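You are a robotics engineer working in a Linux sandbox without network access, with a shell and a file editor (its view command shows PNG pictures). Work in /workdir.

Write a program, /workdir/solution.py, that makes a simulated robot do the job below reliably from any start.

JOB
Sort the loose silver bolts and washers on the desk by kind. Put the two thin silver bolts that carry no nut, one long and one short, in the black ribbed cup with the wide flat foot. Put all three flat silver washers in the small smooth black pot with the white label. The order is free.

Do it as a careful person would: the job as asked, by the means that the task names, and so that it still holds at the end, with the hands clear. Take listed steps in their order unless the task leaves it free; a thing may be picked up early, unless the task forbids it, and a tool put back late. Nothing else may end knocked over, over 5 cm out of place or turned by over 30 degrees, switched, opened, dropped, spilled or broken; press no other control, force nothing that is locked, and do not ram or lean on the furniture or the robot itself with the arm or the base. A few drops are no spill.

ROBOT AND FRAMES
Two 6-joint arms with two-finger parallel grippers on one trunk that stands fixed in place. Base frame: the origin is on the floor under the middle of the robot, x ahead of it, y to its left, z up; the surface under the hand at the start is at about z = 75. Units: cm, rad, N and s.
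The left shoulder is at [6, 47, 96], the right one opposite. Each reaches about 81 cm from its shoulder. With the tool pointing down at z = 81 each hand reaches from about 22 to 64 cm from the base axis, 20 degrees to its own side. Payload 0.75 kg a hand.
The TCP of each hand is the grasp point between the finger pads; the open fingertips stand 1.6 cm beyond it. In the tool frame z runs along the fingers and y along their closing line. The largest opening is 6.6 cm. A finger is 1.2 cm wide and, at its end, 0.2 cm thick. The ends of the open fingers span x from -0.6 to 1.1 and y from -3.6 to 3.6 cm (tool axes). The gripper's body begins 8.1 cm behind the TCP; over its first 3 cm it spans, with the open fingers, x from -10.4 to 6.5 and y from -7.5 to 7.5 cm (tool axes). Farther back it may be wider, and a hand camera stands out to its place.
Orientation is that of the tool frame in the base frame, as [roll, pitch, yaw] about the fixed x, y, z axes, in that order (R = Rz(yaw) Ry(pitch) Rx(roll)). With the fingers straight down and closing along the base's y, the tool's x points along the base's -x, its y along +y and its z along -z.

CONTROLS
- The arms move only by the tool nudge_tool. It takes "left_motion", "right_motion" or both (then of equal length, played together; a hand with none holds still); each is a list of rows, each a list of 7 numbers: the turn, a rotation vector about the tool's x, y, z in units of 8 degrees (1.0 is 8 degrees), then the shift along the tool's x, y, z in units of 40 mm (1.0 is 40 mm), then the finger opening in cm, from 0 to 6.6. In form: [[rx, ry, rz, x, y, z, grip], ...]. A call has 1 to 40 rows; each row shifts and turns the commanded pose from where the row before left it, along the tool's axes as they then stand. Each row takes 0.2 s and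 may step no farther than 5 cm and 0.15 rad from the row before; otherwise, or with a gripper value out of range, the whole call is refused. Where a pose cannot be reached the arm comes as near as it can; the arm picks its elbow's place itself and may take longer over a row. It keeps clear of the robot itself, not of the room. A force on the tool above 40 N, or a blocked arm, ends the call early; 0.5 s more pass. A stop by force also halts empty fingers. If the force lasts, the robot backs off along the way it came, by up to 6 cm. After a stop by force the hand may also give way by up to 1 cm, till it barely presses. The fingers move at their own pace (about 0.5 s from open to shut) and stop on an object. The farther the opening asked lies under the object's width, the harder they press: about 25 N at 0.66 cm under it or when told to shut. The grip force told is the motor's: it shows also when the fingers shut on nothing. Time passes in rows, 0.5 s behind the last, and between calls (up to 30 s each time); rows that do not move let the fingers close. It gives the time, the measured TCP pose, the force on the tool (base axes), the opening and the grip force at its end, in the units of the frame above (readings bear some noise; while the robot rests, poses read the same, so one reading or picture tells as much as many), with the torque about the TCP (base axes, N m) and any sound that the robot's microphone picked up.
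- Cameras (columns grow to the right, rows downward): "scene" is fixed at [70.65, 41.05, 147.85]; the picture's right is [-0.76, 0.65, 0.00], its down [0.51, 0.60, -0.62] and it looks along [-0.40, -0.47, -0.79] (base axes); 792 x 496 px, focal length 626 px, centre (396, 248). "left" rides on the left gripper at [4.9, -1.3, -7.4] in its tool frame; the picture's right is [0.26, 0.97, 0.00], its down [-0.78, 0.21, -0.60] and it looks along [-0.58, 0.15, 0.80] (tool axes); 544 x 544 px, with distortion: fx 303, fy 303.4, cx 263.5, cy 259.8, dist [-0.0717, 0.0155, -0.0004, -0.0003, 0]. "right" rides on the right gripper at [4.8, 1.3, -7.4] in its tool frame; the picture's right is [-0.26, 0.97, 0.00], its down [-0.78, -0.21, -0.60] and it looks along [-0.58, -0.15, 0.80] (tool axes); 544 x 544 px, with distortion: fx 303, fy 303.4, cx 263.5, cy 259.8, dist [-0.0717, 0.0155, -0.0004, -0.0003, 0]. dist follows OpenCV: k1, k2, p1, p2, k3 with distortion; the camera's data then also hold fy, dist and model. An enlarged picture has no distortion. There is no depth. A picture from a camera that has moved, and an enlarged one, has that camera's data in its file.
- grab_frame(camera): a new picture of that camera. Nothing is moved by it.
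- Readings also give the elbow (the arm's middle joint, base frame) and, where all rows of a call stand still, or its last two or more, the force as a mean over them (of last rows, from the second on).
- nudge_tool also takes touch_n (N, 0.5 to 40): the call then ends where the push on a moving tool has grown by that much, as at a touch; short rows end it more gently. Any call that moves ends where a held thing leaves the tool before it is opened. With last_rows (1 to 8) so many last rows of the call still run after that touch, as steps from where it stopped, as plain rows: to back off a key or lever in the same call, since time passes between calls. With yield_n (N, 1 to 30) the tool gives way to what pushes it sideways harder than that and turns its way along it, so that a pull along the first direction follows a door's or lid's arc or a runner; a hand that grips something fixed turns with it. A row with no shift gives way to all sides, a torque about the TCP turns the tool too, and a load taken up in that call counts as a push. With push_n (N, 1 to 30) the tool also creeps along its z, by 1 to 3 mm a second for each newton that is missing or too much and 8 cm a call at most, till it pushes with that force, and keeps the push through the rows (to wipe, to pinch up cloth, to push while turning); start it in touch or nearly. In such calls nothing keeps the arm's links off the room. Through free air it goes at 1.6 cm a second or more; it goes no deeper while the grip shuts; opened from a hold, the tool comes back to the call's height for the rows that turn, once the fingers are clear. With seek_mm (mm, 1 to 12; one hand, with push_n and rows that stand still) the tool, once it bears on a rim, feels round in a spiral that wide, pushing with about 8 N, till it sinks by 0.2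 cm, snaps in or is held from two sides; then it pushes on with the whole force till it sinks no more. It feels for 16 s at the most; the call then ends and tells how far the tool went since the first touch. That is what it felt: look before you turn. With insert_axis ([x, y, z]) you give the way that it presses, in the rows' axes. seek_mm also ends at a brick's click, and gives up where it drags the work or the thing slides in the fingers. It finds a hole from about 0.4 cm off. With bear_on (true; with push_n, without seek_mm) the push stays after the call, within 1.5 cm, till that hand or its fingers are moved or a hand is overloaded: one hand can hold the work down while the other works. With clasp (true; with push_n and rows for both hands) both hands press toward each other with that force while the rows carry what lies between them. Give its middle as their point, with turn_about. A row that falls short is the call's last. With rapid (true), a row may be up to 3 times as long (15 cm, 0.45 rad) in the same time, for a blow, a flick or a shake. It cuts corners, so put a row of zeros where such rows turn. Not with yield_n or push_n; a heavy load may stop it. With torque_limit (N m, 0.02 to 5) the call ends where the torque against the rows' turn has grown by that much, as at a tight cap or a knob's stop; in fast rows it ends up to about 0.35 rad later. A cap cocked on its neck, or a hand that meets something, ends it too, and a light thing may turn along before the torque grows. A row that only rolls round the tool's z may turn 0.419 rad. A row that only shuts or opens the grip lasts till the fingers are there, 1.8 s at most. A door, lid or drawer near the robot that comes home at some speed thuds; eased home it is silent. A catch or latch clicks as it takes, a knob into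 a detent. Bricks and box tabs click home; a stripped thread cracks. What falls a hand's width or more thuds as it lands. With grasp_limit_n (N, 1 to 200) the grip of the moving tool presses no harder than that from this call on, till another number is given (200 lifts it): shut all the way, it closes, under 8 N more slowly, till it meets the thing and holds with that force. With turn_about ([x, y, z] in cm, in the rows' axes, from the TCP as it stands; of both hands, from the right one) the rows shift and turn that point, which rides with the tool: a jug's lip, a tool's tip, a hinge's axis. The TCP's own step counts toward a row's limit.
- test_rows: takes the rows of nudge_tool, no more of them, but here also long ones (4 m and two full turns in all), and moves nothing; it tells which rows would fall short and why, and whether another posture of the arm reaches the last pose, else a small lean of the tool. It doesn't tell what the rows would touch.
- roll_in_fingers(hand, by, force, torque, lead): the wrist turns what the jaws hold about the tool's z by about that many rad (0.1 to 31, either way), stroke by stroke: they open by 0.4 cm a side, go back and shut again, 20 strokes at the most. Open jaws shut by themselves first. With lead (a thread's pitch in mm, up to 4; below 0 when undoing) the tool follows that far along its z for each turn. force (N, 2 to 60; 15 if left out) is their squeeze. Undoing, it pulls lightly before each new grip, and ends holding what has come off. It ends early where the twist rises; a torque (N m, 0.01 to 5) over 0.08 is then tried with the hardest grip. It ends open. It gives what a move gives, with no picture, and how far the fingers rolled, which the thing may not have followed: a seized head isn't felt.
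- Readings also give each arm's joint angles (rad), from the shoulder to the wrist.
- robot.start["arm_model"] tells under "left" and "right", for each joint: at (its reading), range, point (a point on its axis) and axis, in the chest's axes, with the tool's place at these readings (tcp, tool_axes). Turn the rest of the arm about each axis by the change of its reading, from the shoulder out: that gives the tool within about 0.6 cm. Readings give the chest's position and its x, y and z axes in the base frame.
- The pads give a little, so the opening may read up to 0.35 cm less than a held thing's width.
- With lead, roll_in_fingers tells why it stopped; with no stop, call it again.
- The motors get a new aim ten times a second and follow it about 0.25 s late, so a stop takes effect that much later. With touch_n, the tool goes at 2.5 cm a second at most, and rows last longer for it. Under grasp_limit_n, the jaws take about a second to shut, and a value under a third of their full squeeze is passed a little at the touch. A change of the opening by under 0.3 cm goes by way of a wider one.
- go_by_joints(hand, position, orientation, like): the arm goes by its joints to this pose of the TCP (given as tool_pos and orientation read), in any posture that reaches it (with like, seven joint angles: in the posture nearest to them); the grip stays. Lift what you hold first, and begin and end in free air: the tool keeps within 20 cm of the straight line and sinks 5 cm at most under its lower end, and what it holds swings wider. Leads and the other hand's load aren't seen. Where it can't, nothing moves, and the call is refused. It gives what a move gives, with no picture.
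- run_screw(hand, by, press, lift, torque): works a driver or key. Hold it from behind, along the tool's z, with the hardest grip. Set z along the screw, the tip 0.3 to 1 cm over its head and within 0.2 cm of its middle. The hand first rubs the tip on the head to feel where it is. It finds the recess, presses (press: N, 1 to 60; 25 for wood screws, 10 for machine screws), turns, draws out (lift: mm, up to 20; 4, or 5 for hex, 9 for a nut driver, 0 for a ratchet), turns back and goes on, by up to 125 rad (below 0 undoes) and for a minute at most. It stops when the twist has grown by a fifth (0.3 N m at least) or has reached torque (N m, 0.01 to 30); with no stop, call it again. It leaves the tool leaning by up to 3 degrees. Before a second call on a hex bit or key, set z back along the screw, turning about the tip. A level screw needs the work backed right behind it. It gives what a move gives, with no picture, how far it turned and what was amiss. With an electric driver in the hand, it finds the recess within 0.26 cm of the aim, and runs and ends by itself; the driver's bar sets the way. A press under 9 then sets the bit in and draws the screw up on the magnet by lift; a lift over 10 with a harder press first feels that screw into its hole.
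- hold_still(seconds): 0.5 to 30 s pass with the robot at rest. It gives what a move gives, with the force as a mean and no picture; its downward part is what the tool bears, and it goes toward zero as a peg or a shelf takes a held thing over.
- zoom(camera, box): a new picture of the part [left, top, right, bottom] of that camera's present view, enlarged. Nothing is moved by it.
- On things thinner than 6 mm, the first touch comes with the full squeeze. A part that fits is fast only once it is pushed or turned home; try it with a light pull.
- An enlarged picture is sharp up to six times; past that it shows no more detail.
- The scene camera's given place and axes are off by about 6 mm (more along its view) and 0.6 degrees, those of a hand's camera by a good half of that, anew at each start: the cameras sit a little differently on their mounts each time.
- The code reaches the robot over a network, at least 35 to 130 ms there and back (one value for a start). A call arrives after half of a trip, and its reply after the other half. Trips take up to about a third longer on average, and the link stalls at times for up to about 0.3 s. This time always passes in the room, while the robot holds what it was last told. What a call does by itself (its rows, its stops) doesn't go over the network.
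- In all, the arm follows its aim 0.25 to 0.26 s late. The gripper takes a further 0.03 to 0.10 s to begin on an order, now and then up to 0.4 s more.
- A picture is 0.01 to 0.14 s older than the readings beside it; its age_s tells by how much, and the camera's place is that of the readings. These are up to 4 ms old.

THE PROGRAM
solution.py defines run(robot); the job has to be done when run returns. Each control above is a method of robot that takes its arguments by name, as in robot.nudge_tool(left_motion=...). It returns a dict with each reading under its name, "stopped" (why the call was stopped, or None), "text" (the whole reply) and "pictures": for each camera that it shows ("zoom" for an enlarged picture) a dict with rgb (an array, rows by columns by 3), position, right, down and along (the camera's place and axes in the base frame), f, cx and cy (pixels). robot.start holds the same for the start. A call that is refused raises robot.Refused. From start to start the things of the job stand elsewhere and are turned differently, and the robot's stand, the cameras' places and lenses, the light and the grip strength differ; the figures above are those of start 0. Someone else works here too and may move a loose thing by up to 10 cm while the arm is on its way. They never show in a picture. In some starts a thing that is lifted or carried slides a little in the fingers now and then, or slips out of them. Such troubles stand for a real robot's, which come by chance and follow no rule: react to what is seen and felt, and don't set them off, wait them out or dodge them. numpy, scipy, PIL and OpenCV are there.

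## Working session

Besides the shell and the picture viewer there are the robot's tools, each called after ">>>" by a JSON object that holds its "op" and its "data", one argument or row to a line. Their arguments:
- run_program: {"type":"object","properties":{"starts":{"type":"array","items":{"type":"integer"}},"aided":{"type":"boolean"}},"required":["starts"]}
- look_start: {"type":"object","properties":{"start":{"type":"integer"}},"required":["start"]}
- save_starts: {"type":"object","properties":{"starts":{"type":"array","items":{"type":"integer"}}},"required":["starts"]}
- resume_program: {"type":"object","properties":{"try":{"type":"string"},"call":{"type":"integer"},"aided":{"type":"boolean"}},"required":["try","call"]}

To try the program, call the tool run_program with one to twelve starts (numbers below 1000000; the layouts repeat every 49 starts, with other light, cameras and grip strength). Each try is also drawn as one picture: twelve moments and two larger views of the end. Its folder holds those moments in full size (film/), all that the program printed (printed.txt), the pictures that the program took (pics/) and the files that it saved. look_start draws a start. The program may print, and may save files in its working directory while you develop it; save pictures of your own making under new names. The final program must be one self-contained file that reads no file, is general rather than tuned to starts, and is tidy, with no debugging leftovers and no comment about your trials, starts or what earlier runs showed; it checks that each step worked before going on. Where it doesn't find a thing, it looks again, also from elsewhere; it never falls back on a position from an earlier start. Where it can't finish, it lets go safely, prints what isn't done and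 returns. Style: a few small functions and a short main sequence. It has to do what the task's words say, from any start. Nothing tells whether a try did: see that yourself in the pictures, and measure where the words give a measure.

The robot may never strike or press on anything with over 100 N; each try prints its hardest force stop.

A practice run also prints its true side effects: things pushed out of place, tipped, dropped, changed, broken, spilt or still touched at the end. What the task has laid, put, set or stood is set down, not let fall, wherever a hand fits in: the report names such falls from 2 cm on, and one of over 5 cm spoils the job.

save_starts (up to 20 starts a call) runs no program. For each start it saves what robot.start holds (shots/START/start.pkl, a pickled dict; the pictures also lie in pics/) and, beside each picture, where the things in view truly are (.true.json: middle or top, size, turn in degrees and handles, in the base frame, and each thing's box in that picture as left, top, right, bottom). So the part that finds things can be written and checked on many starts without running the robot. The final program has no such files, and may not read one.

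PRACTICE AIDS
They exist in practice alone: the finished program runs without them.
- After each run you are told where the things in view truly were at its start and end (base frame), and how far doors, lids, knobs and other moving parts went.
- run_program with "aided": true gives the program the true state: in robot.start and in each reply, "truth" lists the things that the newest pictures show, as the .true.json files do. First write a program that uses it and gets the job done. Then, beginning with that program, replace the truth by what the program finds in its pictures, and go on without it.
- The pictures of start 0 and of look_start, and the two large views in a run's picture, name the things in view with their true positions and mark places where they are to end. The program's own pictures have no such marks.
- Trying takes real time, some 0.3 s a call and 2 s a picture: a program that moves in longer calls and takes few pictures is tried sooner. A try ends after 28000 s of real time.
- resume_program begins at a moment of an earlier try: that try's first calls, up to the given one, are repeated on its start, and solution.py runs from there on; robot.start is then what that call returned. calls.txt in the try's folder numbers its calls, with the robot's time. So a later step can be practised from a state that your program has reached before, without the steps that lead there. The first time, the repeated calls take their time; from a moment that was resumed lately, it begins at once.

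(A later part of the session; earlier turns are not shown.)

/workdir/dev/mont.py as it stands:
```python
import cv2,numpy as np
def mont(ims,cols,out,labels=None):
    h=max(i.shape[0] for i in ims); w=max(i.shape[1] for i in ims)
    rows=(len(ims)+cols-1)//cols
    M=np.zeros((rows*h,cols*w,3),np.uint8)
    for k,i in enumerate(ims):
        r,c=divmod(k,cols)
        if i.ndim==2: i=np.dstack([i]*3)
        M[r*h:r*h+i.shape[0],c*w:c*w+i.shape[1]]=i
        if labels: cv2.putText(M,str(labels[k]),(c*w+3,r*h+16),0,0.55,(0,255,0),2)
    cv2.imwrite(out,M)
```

```bash
cd /workdir; cat src/p4.py src/dbg.py
```

```text
# ---------------------------------------------------------------- finding the things

HOME = {"small washer": "pot", "large washer": "pot", "short bolt": "cup", "long bolt": "cup"}


def scene_tiles(robot, whole):
    """Enlarged, overlapping parts of the scene camera's view that show the work area."""
    size = np.rint(0.4 * whole.size)
    for where in product((0, 0.5, 1), repeat=2):
        corner = np.rint((whole.size - size) * where)
        samples = corner + size * list(product((0.2, 0.5, 0.8), repeat=2))
        if within(WORK_AREA, whole.on_desk(whole.rays(samples))).any():
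            box = np.r_[corner, corner + size].astype(int).tolist()
            yield View(robot.zoom(camera="scene", box=box)["pictures"]["zoom"])


def gather(vessels, views):
    """The vessels, and each small thing that the views show outside them, once."""
    things, found = [vessel for vessel in vessels if vessel.score > KINDS[vessel.kind].sure], []
    for view in views:
        view.hide([piece + vessel.place for vessel in things for piece in KINDS[vessel.kind].pieces], 6)
        found += find_small(view)
    for thing in sorted(found, key=evidence, reverse=True):
        if thing.score > KINDS[thing.kind].sure and all(apart(thing.place, other.place) > 1.5 for other in things):
            things.append(thing)
    return things


def survey(robot, arms, desk):
    """The things that the scene camera sees."""
    for arm in arms:
        arm.park()
    whole = View(robot.grab_frame(camera="scene")["pictures"]["scene"])
    tiles = list(scene_tiles(robot, whole))
    for tile in tiles:
        desk.add(tile)
    return gather([find_vessel(whole, kind) for kind in VESSELS], tiles)


def survey_by_hand(arms, vessels):
    """The things that the hands' cameras see from above."""
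    views = []
    for arm in arms:
        arm.opening = 6.6
        for x, y in ((26, 26), (42, 28), (56, 24), (54, 8), (42, 0), (27, 4)):
            arm.move(arm.posture(np.array([x, y * arm.outward, DESK + 13])))
            views.append(arm.look())
        arm.park()
    known = {vessel.kind: vessel for vessel in vessels}
    return gather([known.get(kind) or best(find_vessel(view, kind) for view in views) for kind in VESSELS], views)


def sight_part(arm, part):
    """The part as the hand's camera now sees it."""
    view = arm.look()
    guesses = [part]
    if "bolt" in part.kind:
        guesses = [part._replace(kind=kind, yaw=part.yaw + flip)
                   for kind, flip in product(("short bolt", "long bolt"), (0, np.pi))]
    seen = best(refit(view, guess, 0.8) for guess in guesses)
    if seen.score < 0.4 or apart(seen.place, part.place) > 1.2:
        raise Unseen(f"the {part.kind} is not where it was seen")
    return seen


def sight_vessel(arm, vessel):
    """The vessel as the hand's camera now sees it."""
    seen = refit(arm.look(), vessel, 3)
    if seen.score < 0.5:
        raise Trouble(f"the {vessel.kind} is not where it was seen")
    return seen


# ---------------------------------------------------------------- planning

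WIDTH = {"small washer": 1.8, "large washer": 2.4, "short bolt": 0.6, "long bolt": 0.6}
MOUTH = 2.6  # inner radius of the vessels


def lean(pose):
    return np.arccos(min(-pose[2, 2], 1))


def room(points, things):
    """The least gap between the points and the sides of those things that reach up to them."""
    gaps = [apart(points[points[:, 2] < DESK + height + 0.5], thing.place) - radius
            for thing in things for radius, height in [extent(thing.kind)]]
    return np.concatenate(gaps + [[np.inf]]).min()


def finger_edges(pose, opening):
    return transform(pose, np.vstack([np.vstack(fingers(opening, length)) for length in np.arange(0.2, 7, 0.2)]))


def grasp_pose(arm, part, twist):
    """The pose with the open fingertips on the desk on either side of the part."""
    pose = arm.posture(part.place + [0, 0, CARRY], twist)
    tips = np.vstack(fingers(WIDTH[part.kind] + 1.2, 0)) @ pose[:3, :3].T
    pose = at_height(pose, -tips[:, 2].min())
    if "bolt" in part.kind:
        return shifted(pose, turn([0, 0, part.yaw]) @ [0.2, 0, 0])  # clear of the head
    return shifted(pose, pose[:3, 0] * [1, 1, 0] * np.clip(-1.5 * pose[2, 0], -0.4, 0.4))  # the tips' low end grips


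def plan_grasp(arm, part, others):
    """How awkward this arm's best grasp of the part is, and its twist."""
    def cost(twist):
        pose = grasp_pose(arm, part, twist)
        closing = pose[:3, 1]
        if "bolt" in part.kind:
            skew = 2 * abs(closing[2]) + 15 * (closing @ turn([0, 0, part.yaw])[:, 0]) ** 2
        else:
            skew = 10 * abs(closing[2]) + 0.1 * abs(closing[0])  # level, and along the desk's edge
        crowding = max(0.7 - room(finger_edges(pose, WIDTH[part.kind] + 1.2), others), 0)
        return lean(pose) + skew + crowding + 0.03 * abs(twist)

    return min((cost(twist), twist) for twist in np.radians(np.arange(-100, 101, 5)))


def plan_release(arm, part, vessel, opening):
    """The lowest pose in the vessel at which the opened fingers clear its rim."""
    rim, middle = extent(vessel.kind)[1], arm.posture(vessel.place + [0, 0, CARRY])
    ahead = turn([0, 0, arm.bearing(vessel.place)])[:, 0]
    for height in np.arange(min(1.4 + extent(part.kind)[0] * np.sin(lean(middle)), rim - 0.2), rim, 0.1):
        for shift in (0, 0.2, 0.4, 0.6):
            pose = shifted(at_height(middle, height), shift * ahead)
            edges = finger_edges(pose, opening)
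            if apart(edges[edges[:, 2] < DESK + rim + 0.1], vessel.place).max() < MOUTH - 0.35:
                return pose
    return pose


def plan_way(arm, goal, others):
    """A place to pass on the way to the goal, so that the load goes over nothing tall."""
    start, end = arm.tip[:3, 3], goal[:3, 3]
    aside = np.cross(end - start, [0, 0, 1]) / (apart(end, start) + 1)
    tall = [thing for thing in others if thing.kind not in HOME]

    def merit(via):
        track = np.vstack([np.linspace(start, via), np.linspace(via, end)]) * [1, 1, 0]
        return min(room(track[15:-15], tall), 2.5) - 20 * max(lean(arm.posture(via)) - lean(goal) - 0.1, 0)

    return max(((start + end) / 2 + step * aside for step in (0, 3, -3, 6, -6, 9, -9)), key=merit)


def free_place(desk, others):
    """A bare spot of the desk that both arms reach."""
    places = [np.array([x, y, DESK]) for x, y in product((34, 37, 40), (0, 3, -3, 6, -6))]
    return max(places, key=lambda place: min(room(place[None], others), 5) + 5 * desk.bare(place) - 0.2 * abs(place[1]))


def choose_arms(arms, part, vessel, others):
    """The arm to pick the part up, and the arm to put it in its vessel."""
    picks = {arm: plan_grasp(arm, part, others)[0] for arm in arms}
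    puts = {arm: lean(arm.posture(vessel.place + [0, 0, CARRY])) for arm in arms}
    return min(product(arms, arms), key=lambda pair: 2 * picks[pair[0]] ** 2 + 2 * puts[pair[1]] ** 4
               + 0.4 * (pair[0] is not pair[1]))


# ---------------------------------------------------------------- handling

def holds(arm, part):
    return max(WIDTH[part.kind] - 0.6, 0.2) < arm.width < WIDTH[part.kind] + 0.6


def check_hold(arm, part):
    if not holds(arm, part):
        raise Trouble(f"the {part.kind} is not in the fingers")


def pick(arm, part, others):
    """Close in on the part, looking again on the way down, then grip and lift it."""
    arm.opening = WIDTH[part.kind] + 1.2
    twist = plan_grasp(arm, part, others)[1]
    arm.move(at_height(grasp_pose(arm, part, twist), TRAVEL))
    for height, tolerance in ((2.0, 0.3), (0.7, 0.15)):
        before, part = part, sight_part(arm, part)
        twist += np.arctan(np.tan(part.yaw - before.yaw))
        pose = grasp_pose(arm, part, twist)
        arm.settle(shifted(pose, [0, 0, height]), tolerance)
    arm.touch_down(pose)
    arm.grip(0)
    check_hold(arm, part)
    arm.load = part, pose
    arm.settle(at_height(pose, CARRY), 0.4)
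    check_hold(arm, part)


def carry(arm, goal, others):
    arm.settle(arm.posture(plan_way(arm, goal, others)), 0.4)
    arm.settle(goal, 0.4)
    check_hold(arm, arm.load[0])


def put_in(arm, vessel, others):
    """Carry the held part over the vessel, lower it in and let go."""
    part, rim = arm.load[0], extent(vessel.kind)[1]
    opening = WIDTH[part.kind] + (0.9 if "bolt" in part.kind else 0.35)
    pose = plan_release(arm, part, vessel, opening)
    clear = rim + 0.6 + extent(part.kind)[0] * np.sin(lean(pose))
    carry(arm, at_height(pose, max(clear, CARRY)), others)
    pose = plan_release(arm, part, sight_vessel(arm, vessel), opening)
    arm.settle(at_height(pose, clear - 0.3), 0.2)
    arm.settle(pose, 0.25)
    arm.grip(opening)
    arm.load = None
    arm.move(shifted(pose, -1.5 * pose[:3, 2]))
    arm.rise()


def set_down(arm, others):
    """Lay the held part on a free spot of the desk, as it lay before."""
    (part, grasp), place = arm.load, free_place(arm.desk, others)
    swing = arm.bearing(place) - arm.bearing(grasp[:3, 3])
    pose = offset(grasp, np.r_[0, 0, swing, place[:2] - grasp[:2, 3], 0])
    carry(arm, at_height(pose, CARRY), others)
    arm.look()
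    arm.settle(shifted(pose, [0, 0, 0.4]), 0.25)
    arm.grip(WIDTH[part.kind] + 1.2)
    arm.load = None
    arm.rise()
    return part._replace(place=place, yaw=part.yaw + swing)


def let_go(arm, things):
    """After a step that failed: leave whatever is between the fingers on the desk."""
    if arm.load and holds(arm, arm.load[0]):
        arm.move(at_height(arm.tip, CARRY))
        set_down(arm, things)
    elif arm.opening == 0:
        arm.grip(min(arm.width + 0.8, 6.6))
    arm.load = None


def sort_part(arms, part, things):
    """Bring one part to its vessel, handing it over by way of the desk if one arm can't."""
    vessel = next(thing for thing in things if thing.kind == HOME[part.kind])
    others = [thing for thing in things if thing is not part]
    first, last = choose_arms(arms, part, vessel, others)
    for arm in arms:
        if arm is not first:
            arm.park()
    pick(first, part, others)
    if last is not first:
        part = set_down(first, others)
        first.park()
        pick(last, part, others)
    put_in(last, vessel, [thing for thing in others if thing is not vessel])


# ---------------------------------------------------------------- the job

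class Job:
    """What is still to be sorted, and where attempts came to nothing."""

    def __init__(self):
        self.missing, self.doubts = Counter(pot=3, cup=2), []

    def trust(self, part):
        return part.score - sum(doubt for place, doubt in self.doubts if apart(place, part.place) < 1.5)

    def next_part(self, things):
        """The surest loose part whose vessel is in sight, or None."""
        vessels = {thing.kind for thing in things}
        parts = [part for part in things if HOME.get(part.kind) in vessels
                 and self.trust(part) > (KINDS[part.kind].sure if self.missing[HOME[part.kind]] > 0 else 0.6)]
        return max(parts, key=self.trust, default=None)

    def work_off(self, arms, things):
        while part := self.next_part(things):
            try:
                sort_part(arms, part, things)
            except Trouble as trouble:
                self.doubts.append((part.place, 0.15 if isinstance(trouble, Unseen) else 0.03))
                raise
            self.missing[HOME[part.kind]] -= 1
            things = [thing for thing in things if thing is not part]


def run(robot):
    desk, job, things = DeskMap(), Job(), []
    arms = [Arm(robot, side, desk) for side in ("left", "right")]
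    for arm in arms:
        arm.calibrate()
        arm.park()
    for _ in range(ROUNDS):
        try:
            for arm in arms:
                let_go(arm, things)
            things = survey(robot, arms, desk)
            if +job.missing and not job.next_part(things):
                things = survey_by_hand(arms, [thing for thing in things if thing.kind in VESSELS])
            if not job.next_part(things):
                break
            job.work_off(arms, things)
        except Trouble as trouble:
            print(f"Looking again: {trouble}")
    for arm in arms:
        let_go(arm, things)
        arm.park()
    for vessel, count in (+job.missing).items():
        print(f"Not done: {count} of the parts for the {vessel} not put in")


# ======== development hooks
import pickle, time, traceback, builtins
np.set_printoptions(precision=2, suppress=True, linewidth=200)
LOG = []; TRUTH = {}; CALLS = [0]; SPY = False
def log(*a): builtins.print(*a, file=open('dbg.txt', 'a'))
def print(*a): builtins.print(*a); log('PRINT', *a)
def fmt(t): return '%s %s %d %.2f' % (t.kind, t.place, np.degrees(t.yaw), t.score)
class Spy:
    def __init__(s, r): s._r = r; s.start = r.start; s.Refused = r.Refused
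    def __getattr__(s, n):
        def f(**k):
            r = getattr(s._r, n)(**k); s.last = r; CALLS[0] += 1
            if n in ('zoom', 'grab_frame'):
                LOG.append(dict(n=CALLS[0], cam=k['camera'], box=k.get('box'), pic=list(r['pictures'].values())[0], truth=r.get('truth')))
            if r.get('stopped'): log('STOP %d' % CALLS[0], r['stopped'])
            elif n == 'nudge_tool' and any(w in r['text'] for w in ('sound', 'thud', 'short')): log('TEXT', r['text'][:900])
            return r
        return f
def wrap(owner, name, after):
    g = globals()
    if owner is None and name not in g: return
    old = getattr(owner, name) if owner else g[name]
    def new(*a, **k):
        r = old(*a, **k); after(r, *a, **k); return r
    setattr(owner, name, new) if owner else g.__setitem__(name, new)
def _mv(r, s, goal, *a, **k):
    e = between(goal, s.tip)
    log('  %d' % CALLS[0], s.side[0], 'goal', goal[:3, 3], 'lean %d' % np.degrees(lean(goal)), 'err', e[3:], np.degrees(e[:3]).round(1), 'lag', ' '.join('%s%d' % ('v^'[w], 1000 * l) for w, l in np.delete(np.c_[s.ways, s.command - s.joints].astype(object), 2, 0) for w in [int(w)]), 'F', s.robot.last[s.side + '_wrist_force'], 'w', s.width)
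def spy(s, tag):
    if not SPY: return
    s.robot.zoom(camera=s.side, box=[172, 110, 352, 290]); LOG[-1]['tag'] = 'spy ' + tag
    v = View(s.robot.start['pictures']['scene']); c = np.clip(v.pixels(s.tip[:3, 3]) - [66, 41], 0, v.size - [132, 83]).astype(int)
    s.robot.zoom(camera='scene', box=[int(x) for x in (*c, *(c + [132, 83]))]); LOG[-1]['tag'] = 'spy ' + tag
def _look(v, s, *a, **k):
    LOG[-1].update(tag='look', tip=v.tip, mount=v.mount, width=s.width, reading=s.reading)
    log(' LOOK %d' % CALLS[0], s.side, 'q %.2f A %d' % (v.quality, v.area), *v.rounds, 'bias', np.degrees(s.bias[:3]), s.bias[3:], 'tip', v.tip[:3, 3])
def _grip(r, s, o): log(' GRIP %d' % CALLS[0], o, 'w', s.width, 'f', s.robot.last[s.side + '_grip_force'], 'tip', s.tip[:3, 3]); spy(s, 'grip %.1f %.2f' % (o, s.width))
wrap(Arm, 'move', _mv); wrap(Arm, 'look', _look); wrap(Arm, 'grip', _grip)
wrap(Arm, 'touch_down', lambda r, s, *a: spy(s, 'touch'))
for n in ('sight_part', 'sight_vessel'): wrap(None, n, lambda r, s, t, *a: log(' SIGHT', fmt(r), 'moved', r.place - t.place))
wrap(None, 'measure_mount', lambda r, p, m, o: log('MOUNT', None if r is None else r[:3, 3] - m[:3, 3]))
for n in ('survey', 'survey_by_hand'): wrap(None, n, lambda r, *a, **k: log('SURVEY %d' % CALLS[0], *['\n   ' + fmt(t) for t in r]))
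wrap(None, 'pick', lambda r, s, p, *a: (log('PICKED', fmt(p)), spy(s, 'lifted')))
wrap(None, 'put_in', lambda r, s, p, *a: (log('PUT', fmt(p)), spy(s, 'put')))
_run = run
def run(robot):
    t = time.process_time()
    try: _run(Spy(robot))
    except Exception: print(traceback.format_exc())
    log('CPU', time.process_time() - t)
    pickle.dump(LOG, open('log.pkl', 'wb'))
```

```bash
cd /workdir; grep -n -v "^  [0-9]" runs/007_start0/dbg.txt | cut -c1-200 | head -150; cat dev/spy.py; cat dev/ev6.py
```

```text
2:MOUNT [0.08 0.14 0.17]
5:MOUNT [ 0.2  -0.05  0.3 ]
7:SURVEY 15 
8:   pot [53.91 -7.64 75.  ] 0 0.78 
9:   cup [54.98 18.53 75.  ] 0 0.97 
10:   large washer [44.23  0.92 75.  ] 0 0.86 
11:   thick post [ 58.92 -30.54  75.  ] 0 0.69 
12:   long bolt [47.55 20.09 75.  ] 164 0.73 
13:   small washer [43.44 -4.59 75.  ] 0 0.84 
14:   small washer [ 47.  -22.7  75. ] 0 0.82 
15:   short bolt [44.27  8.59 75.  ] -104 0.71 
16:   thin post [ 55.46 -24.62  75.  ] 0 0.61 
17:   long bolt [22.57 -7.33 75.  ] 99 0.47
19: LOOK 17 right q 0.82 A 332 0.81 0.82 bias [ 1.2   3.19 -0.49] [-0.87 -1.08  0.41] tip [43.16 -0.51 83.  ]
20: SIGHT large washer [44.21  0.84 75.  ] 0 0.79 moved [-0.02 -0.08  0.  ]
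22: LOOK 19 right q 0.77 A 172 0.77 bias [ 0.92  3.04 -1.1 ] [-0.76 -1.14  0.29] tip [43.93  0.59 77.02]
23: SIGHT large washer [44.17  0.9  75.  ] 0 0.79 moved [-0.04  0.06  0.  ]
32:STOP 30 stopped in row 4 (right hand): the held thing left the tool; the commanded pose is now the measured one
33:PRINT Looking again: the right arm stopped in row 4 (right hand): the held thing left the tool; the commanded pose is now the measured one
34: GRIP 31 0.8 w 0.81 f 0.1 tip [43.9   0.9  75.57]
37:SURVEY 44 
38:   pot [53.91 -7.64 75.  ] 0 0.78 
39:   cup [54.98 18.53 75.  ] 0 0.97 
40:   large washer [44.23  1.14 75.  ] 0 0.85 
41:   thick post [ 58.92 -30.54  75.  ] 0 0.69 
42:   long bolt [47.55 20.09 75.  ] 164 0.73 
43:   small washer [43.46 -4.57 75.  ] 0 0.84 
44:   small washer [ 47.02 -22.67  75.  ] 0 0.81 
45:   short bolt [44.27  8.59 75.  ] -104 0.72 
46:   thin post [ 55.48 -24.58  75.  ] 0 0.62 
47:   long bolt [22.58 -7.23 75.  ] 99 0.46
49: LOOK 46 right q 0.83 A 356 0.83 bias [ 1.46  3.19 -0.68] [-0.96 -0.96  0.47] tip [43.07 -4.48 83.1 ]
50: SIGHT small washer [43.41 -4.6  75.  ] 0 0.77 moved [-0.05 -0.03  0.  ]
54: LOOK 50 right q 0.80 A 189 0.8 bias [ 1.3   3.26 -1.08] [-1.01 -0.94  0.46] tip [43.24 -4.65 76.82]
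55: SIGHT small washer [43.45 -4.57 75.  ] 0 0.78 moved [0.04 0.02 0.  ]
62: GRIP 59 0 w 1.67 f 12.5 tip [43.7  -4.27 75.29]
64:PICKED small washer [43.46 -4.57 75.  ] 0 0.84
67: LOOK 67 right q 0.83 A 167 0.83 0.82 bias [ 1.48  2.91 -1.03] [-0.9  -1.19  0.13] tip [54.44 -7.36 79.14]
68: SIGHT pot [53.86 -8.08 75.  ] 0 0.72 moved [-0.05 -0.45  0.  ]
73: GRIP 72 2.15 w 2.16 f 0.0 tip [54.28 -7.73 77.02]
76:PUT pot [53.91 -7.64 75.  ] 0 0.78
78: LOOK 80 right q 0.82 A 305 0.82 bias [ 0.99  3.16 -0.92] [-0.76 -1.16  0.27] tip [44.19  0.71 82.39]
79: SIGHT large washer [44.21  1.07 75.  ] 0 0.78 moved [-0.01 -0.07  0.  ]
81: LOOK 82 right q 0.77 A 173 0.77 bias [ 0.98  3.1  -1.21] [-0.78 -1.06  0.36] tip [44.01  0.75 77.09]
82: SIGHT large washer [44.19  1.1  75.  ] 0 0.77 moved [-0.02  0.03  0.  ]
91: GRIP 93 0 w 2.02 f 10.0 tip [44.33  1.09 75.59]
92:STOP 96 stopped in row 5 (right hand): the held thing left the tool; the commanded pose is now the measured one
93:PRINT Looking again: the right arm stopped in row 5 (right hand): the held thing left the tool; the commanded pose is now the measured one
94: GRIP 97 0.8 w 0.81 f 0.2 tip [44.4   1.15 76.98]
97:SURVEY 110 
98:   pot [53.95 -7.55 75.  ] 0 0.77 
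99:   cup [54.98 18.53 75.  ] 0 0.97 
100:   large washer [44.62  1.28 75.  ] 0 0.85 
101:   thick post [ 58.9  -30.52  75.  ] 0 0.69 
102:   long bolt [47.57 20.07 75.  ] 164 0.73 
103:   small washer [ 47.  -22.7  75. ] 0 0.82 
104:   short bolt [44.27  8.59 75.  ] -104 0.72 
105:   thin post [ 55.48 -24.58  75.  ] 0 0.61
107: LOOK 112 right q 0.79 A 346 0.78 0.79 bias [ 1.78  2.79 -1.37] [-1.28 -0.76  0.38] tip [ 46.23 -22.26  81.79]
108: SIGHT small washer [ 47.06 -22.66  75.  ] 0 0.87 moved [0.07 0.04 0.  ]
113: LOOK 117 right q 0.75 A 191 0.75 bias [ 1.74  2.72 -1.8 ] [-1.22 -0.82  0.37] tip [ 47.08 -22.75  76.95]
114: SIGHT small washer [ 47.03 -22.62  75.  ] 0 0.81 moved [-0.03  0.05  0.  ]
121: GRIP 126 0 w 1.7 f 12.2 tip [ 47.23 -22.91  75.24]
123:PICKED small washer [ 47.  -22.7  75. ] 0 0.82
126: LOOK 134 right q 0.82 A 170 0.82 0.82 bias [ 1.52  2.78 -1.04] [-0.86 -1.19  0.27] tip [54.9  -7.51 79.29]
127: SIGHT pot [53.96 -7.97 75.  ] 0 0.70 moved [ 0.01 -0.43  0.  ]
135: GRIP 142 2.15 w 2.19 f 0.1 tip [54.44 -7.71 77.06]
138:PUT pot [53.95 -7.55 75.  ] 0 0.77
140: LOOK 150 right q 0.81 A 305 0.81 bias [ 1.06  3.05 -0.85] [-0.77 -1.25  0.32] tip [44.85  0.62 82.45]
141: SIGHT large washer [44.57  1.18 75.  ] 0 0.78 moved [-0.05 -0.1   0.  ]
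144: LOOK 153 right q 0.76 A 175 0.76 bias [ 0.88  3.05 -1.31] [-0.69 -1.21  0.26] tip [44.26  0.93 76.97]
145: SIGHT large washer [44.57  1.18 75.  ] 0 0.78 moved [0. 0. 0.]
151: GRIP 161 0 w 1.97 f 10.5 tip [44.53  0.98 75.41]
152:STOP 164 stopped in row 6 (right hand): the held thing left the tool; the commanded pose is now the measured one
153:PRINT Looking again: the right arm stopped in row 6 (right hand): the held thing left the tool; the commanded pose is now the measured one
154: GRIP 165 0.8 w 0.81 f 0.1 tip [44.7   1.09 77.68]
157:SURVEY 178 
158:   pot [53.95 -7.55 75.  ] 0 0.75 
159:   cup [54.98 18.53 75.  ] 0 0.97 
160:   large washer [44.57  1.49 75.  ] 0 0.85 
161:   thick post [ 58.92 -30.54  75.  ] 0 0.69 
162:   long bolt [47.57 20.07 75.  ] 164 0.74 
163:   short bolt [44.27  8.59 75.  ] -104 0.72 
164:   thin post [ 55.48 -24.58  75.  ] 0 0.61 
165:   long bolt [22.58 -7.28 75.  ] 98 0.48
167: LOOK 180 right q 0.80 A 314 0.8 bias [ 1.13  2.96 -0.92] [-0.73 -1.18  0.35] tip [44.05  0.98 82.3 ]
168: SIGHT large washer [44.54  1.35 75.  ] 0 0.80 moved [-0.03 -0.14  0.  ]
171: LOOK 183 right q 0.75 A 175 0.75 bias [ 0.93  3.12 -1.03] [-0.75 -1.08  0.3 ] tip [44.4   1.11 77.  ]
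172: SIGHT large washer [44.56  1.5  75.  ] 0 0.78 moved [0.01 0.15 0.  ]
177: GRIP 190 0 w 2.05 f 10.3 tip [44.7   1.33 75.44]
178:STOP 193 stopped in row 6 (right hand): the held thing left the tool; the commanded pose is now the measured one
179:PRINT Looking again: the right arm stopped in row 6 (right hand): the held thing left the tool; the commanded pose is now the measured one
180: GRIP 194 0.8 w 0.81 f 0.0 tip [44.58  1.5  77.5 ]
183:SURVEY 207 
184:   pot [53.94 -7.51 75.  ] 0 0.74 
185:   cup [54.98 18.53 75.  ] 0 0.97 
186:   large washer [44.95  1.57 75.  ] 0 0.86 
187:   thick post [ 58.92 -30.54  75.  ] 0 0.69 
188:   long bolt [47.59 20.06 75.  ] 164 0.74 
189:   short bolt [44.25  8.57 75.  ] -104 0.71 
190:   thin post [ 55.46 -24.62  75.  ] 0 0.62 
191:   long bolt [22.55 -7.08 75.  ] 99 0.46
193: LOOK 209 left q 0.76 A 245 0.74 0.76 bias [ 2.58  2.03 -1.48] [-0.71  0.21  0.26] tip [46.69 20.35 82.73]
194: SIGHT long bolt [47.65 20.05 75.  ] 337 0.85 moved [ 0.06 -0.01  0.  ]
196: LOOK 211 left q 0.67 A 133 0.67 bias [ 2.47  2.06 -1.88] [-0.76  0.17  0.14] tip [47.83 19.91 76.86]
197: SIGHT long bolt [47.65 20.09 75.  ] 339 0.85 moved [0.01 0.04 0.  ]
205: GRIP 221 0 w 0.49 f 13.2 tip [47.92 19.63 75.22]
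207:PICKED long bolt [47.59 20.06 75.  ] 164 0.74
210: LOOK 229 left q 0.80 A 114 0.8 bias [ 2.36  2.09 -1.39] [-0.74  0.17  0.17] tip [55.03 18.56 79.24]
211: SIGHT cup [55.04 18.56 75.  ] 0 0.71 moved [0.05 0.03 0.  ]
217: GRIP 235 1.5 w 1.49 f 0.1 tip [55.1  18.66 76.3 ]
220:PUT cup [54.98 18.53 75.  ] 0 0.97
223: LOOK 244 right q 0.81 A 309 0.81 bias [ 1.04  3.   -0.98] [-0.72 -1.09  0.39] tip [44.6   0.99 82.33]
224: SIGHT large washer [44.9   1.54 75.  ] 0 0.81 moved [-0.04 -0.03  0.  ]
229: LOOK 249 right q 0.76 A 183 0.76 bias [ 1.29  2.85 -1.24] [-0.64 -1.04  0.45] tip [44.79  1.34 77.37]
230: SIGHT large washer [44.92  1.51 75.  ] 0 0.78 moved [ 0.02 -0.03  0.  ]
235: GRIP 256 0 w 2.02 f 10.7 tip [44.84  1.61 75.66]
236:STOP 259 stopped in row 5 (right hand): the held thing left the tool; the commanded pose is now the measured one
237:PRINT Looking again: the right arm stopped in row 5 (right hand): the held thing left the tool; the commanded pose is now the measured one
238: GRIP 260 0.8 w 0.81 f 0.0 tip [44.96  1.66 77.  ]
241:SURVEY 273 
242:   pot [53.95 -7.55 75.  ] 0 0.75 
243:   cup [54.98 18.53 75.  ] 0 0.95 
244:   large washer [45.06  1.89 75.  ] 0 0.85 
245:   thick post [ 58.9  -30.52  75.  ] 0 0.69 
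246:   short bolt [44.29  8.54 75.  ] -104 0.72 
247:   thin post [ 55.48 -24.58  75.  ] 0 0.61
249: LOOK 275 left q 0.83 A 348 0.82 0.83 bias [ 3.2   1.46 -1.34] [-0.62  0.53  0.21] tip [44.3   8.74 81.9 ]
250: SIGHT short bolt [44.19  8.54 75.  ] -98 0.67 moved [-0.1  0.   0. ]
256: LOOK 281 left q 0.75 A 179 0.75 bias [ 3.14  1.55 -1.74] [-0.64  0.47  0.14] tip [44.15  8.23 76.83]
257: SIGHT short bolt [44.26  8.5  75.  ] -102 0.58 moved [ 0.08 -0.03  0.  ]
263: GRIP 289 0 w 0.51 f 12.8 tip [44.23  8.18 75.17]
265:PICKED short bolt [44.29  8.54 75.  ] -104 0.72
268: LOOK 297 left q 0.77 A 168 0.77 bias [ 2.43  2.1  -1.16] [-0.77  0.18  0.16] tip [54.82 18.09 79.53]
269: SIGHT cup [55.   18.62 75.  ] 0 0.72 moved [0.02 0.09 0.  ]
275: GRIP 303 1.5 w 1.49 f 0.1 tip [55.2  18.48 76.57]
278:PUT cup [54.98 18.53 75.  ] 0 0.95
281: LOOK 312 right q 0.79 A 326 0.79 bias [ 1.03  3.04 -0.92] [-0.68 -1.11  0.38] tip [44.65  1.6  82.72]
282: SIGHT large washer [45.06  1.89 75.  ] 0 0.81 moved [0. 0. 0.]
285: LOOK 315 right q 0.75 A 176 0.75 bias [ 0.82  3.07 -1.37] [-0.7  -1.19  0.26] tip [44.87  1.47 76.97]
286: SIGHT large washer [45.08  1.86 75.  ] 0 0.74 moved [ 0.02 -0.03  0.  ]
295:STOP 326 stopped in row 6 (right hand): the held thing left the tool; the commanded pose is now the measured one
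296:PRINT Looking again: the right arm stopped in row 6 (right hand): the held thing left the tool; the commanded pose is now the measured one
297: GRIP 327 0.8 w 0.81 f 0.0 tip [45.33  1.75 75.63]
300:SURVEY 340 
301:   pot [53.95 -7.55 75.  ] 0 0.75 
302:   cup [54.98 18.53 75.  ] 0 0.95 
303:   large washer [45.19  2.24 75.  ] 0 0.85 
304:   thick post [ 58.9  -30.52  75.  ] 0 0.69 
305:   thin post [ 55.44 -24.65  75.  ] 0 0.61
import sys,pickle,cv2,numpy as np
from mont import mont
L=[e for e in pickle.load(open(f'runs/{sys.argv[1]}/log.pkl','rb')) if e.get('tag','').startswith('spy')]
if len(sys.argv)>2: L=[e for e in L if int(sys.argv[2])<=e['n']<=int(sys.argv[3])]
ims=[];lab=[]
for a,b in zip(L[::2],L[1::2]):
    ims.append(np.vstack([cv2.resize(a['pic']['rgb'],(220,220),interpolation=cv2.INTER_AREA),cv2.resize(b['pic']['rgb'][40:456,146:646],(220,183),interpolation=cv2.INTER_AREA)])[...,::-1]);lab.append('%d '%a['n']+a['tag'][4:])
mont(ims[:21],7,'dev/a.png',lab)
from ev1 import *
L=pickle.load(open(f'runs/{sys.argv[1]}/log.pkl','rb'))
last={}
for e in L:
    for i,t in enumerate(e['truth'] or []):
        if sys.argv[2] in t['name']:
            s=(tuple(t['centre']),t['yaw'],t['tilt'])
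            if s!=last.get(t['name']): print(e['n'],e.get('tag'),t['name'],s)
            last[t['name']]=s
```

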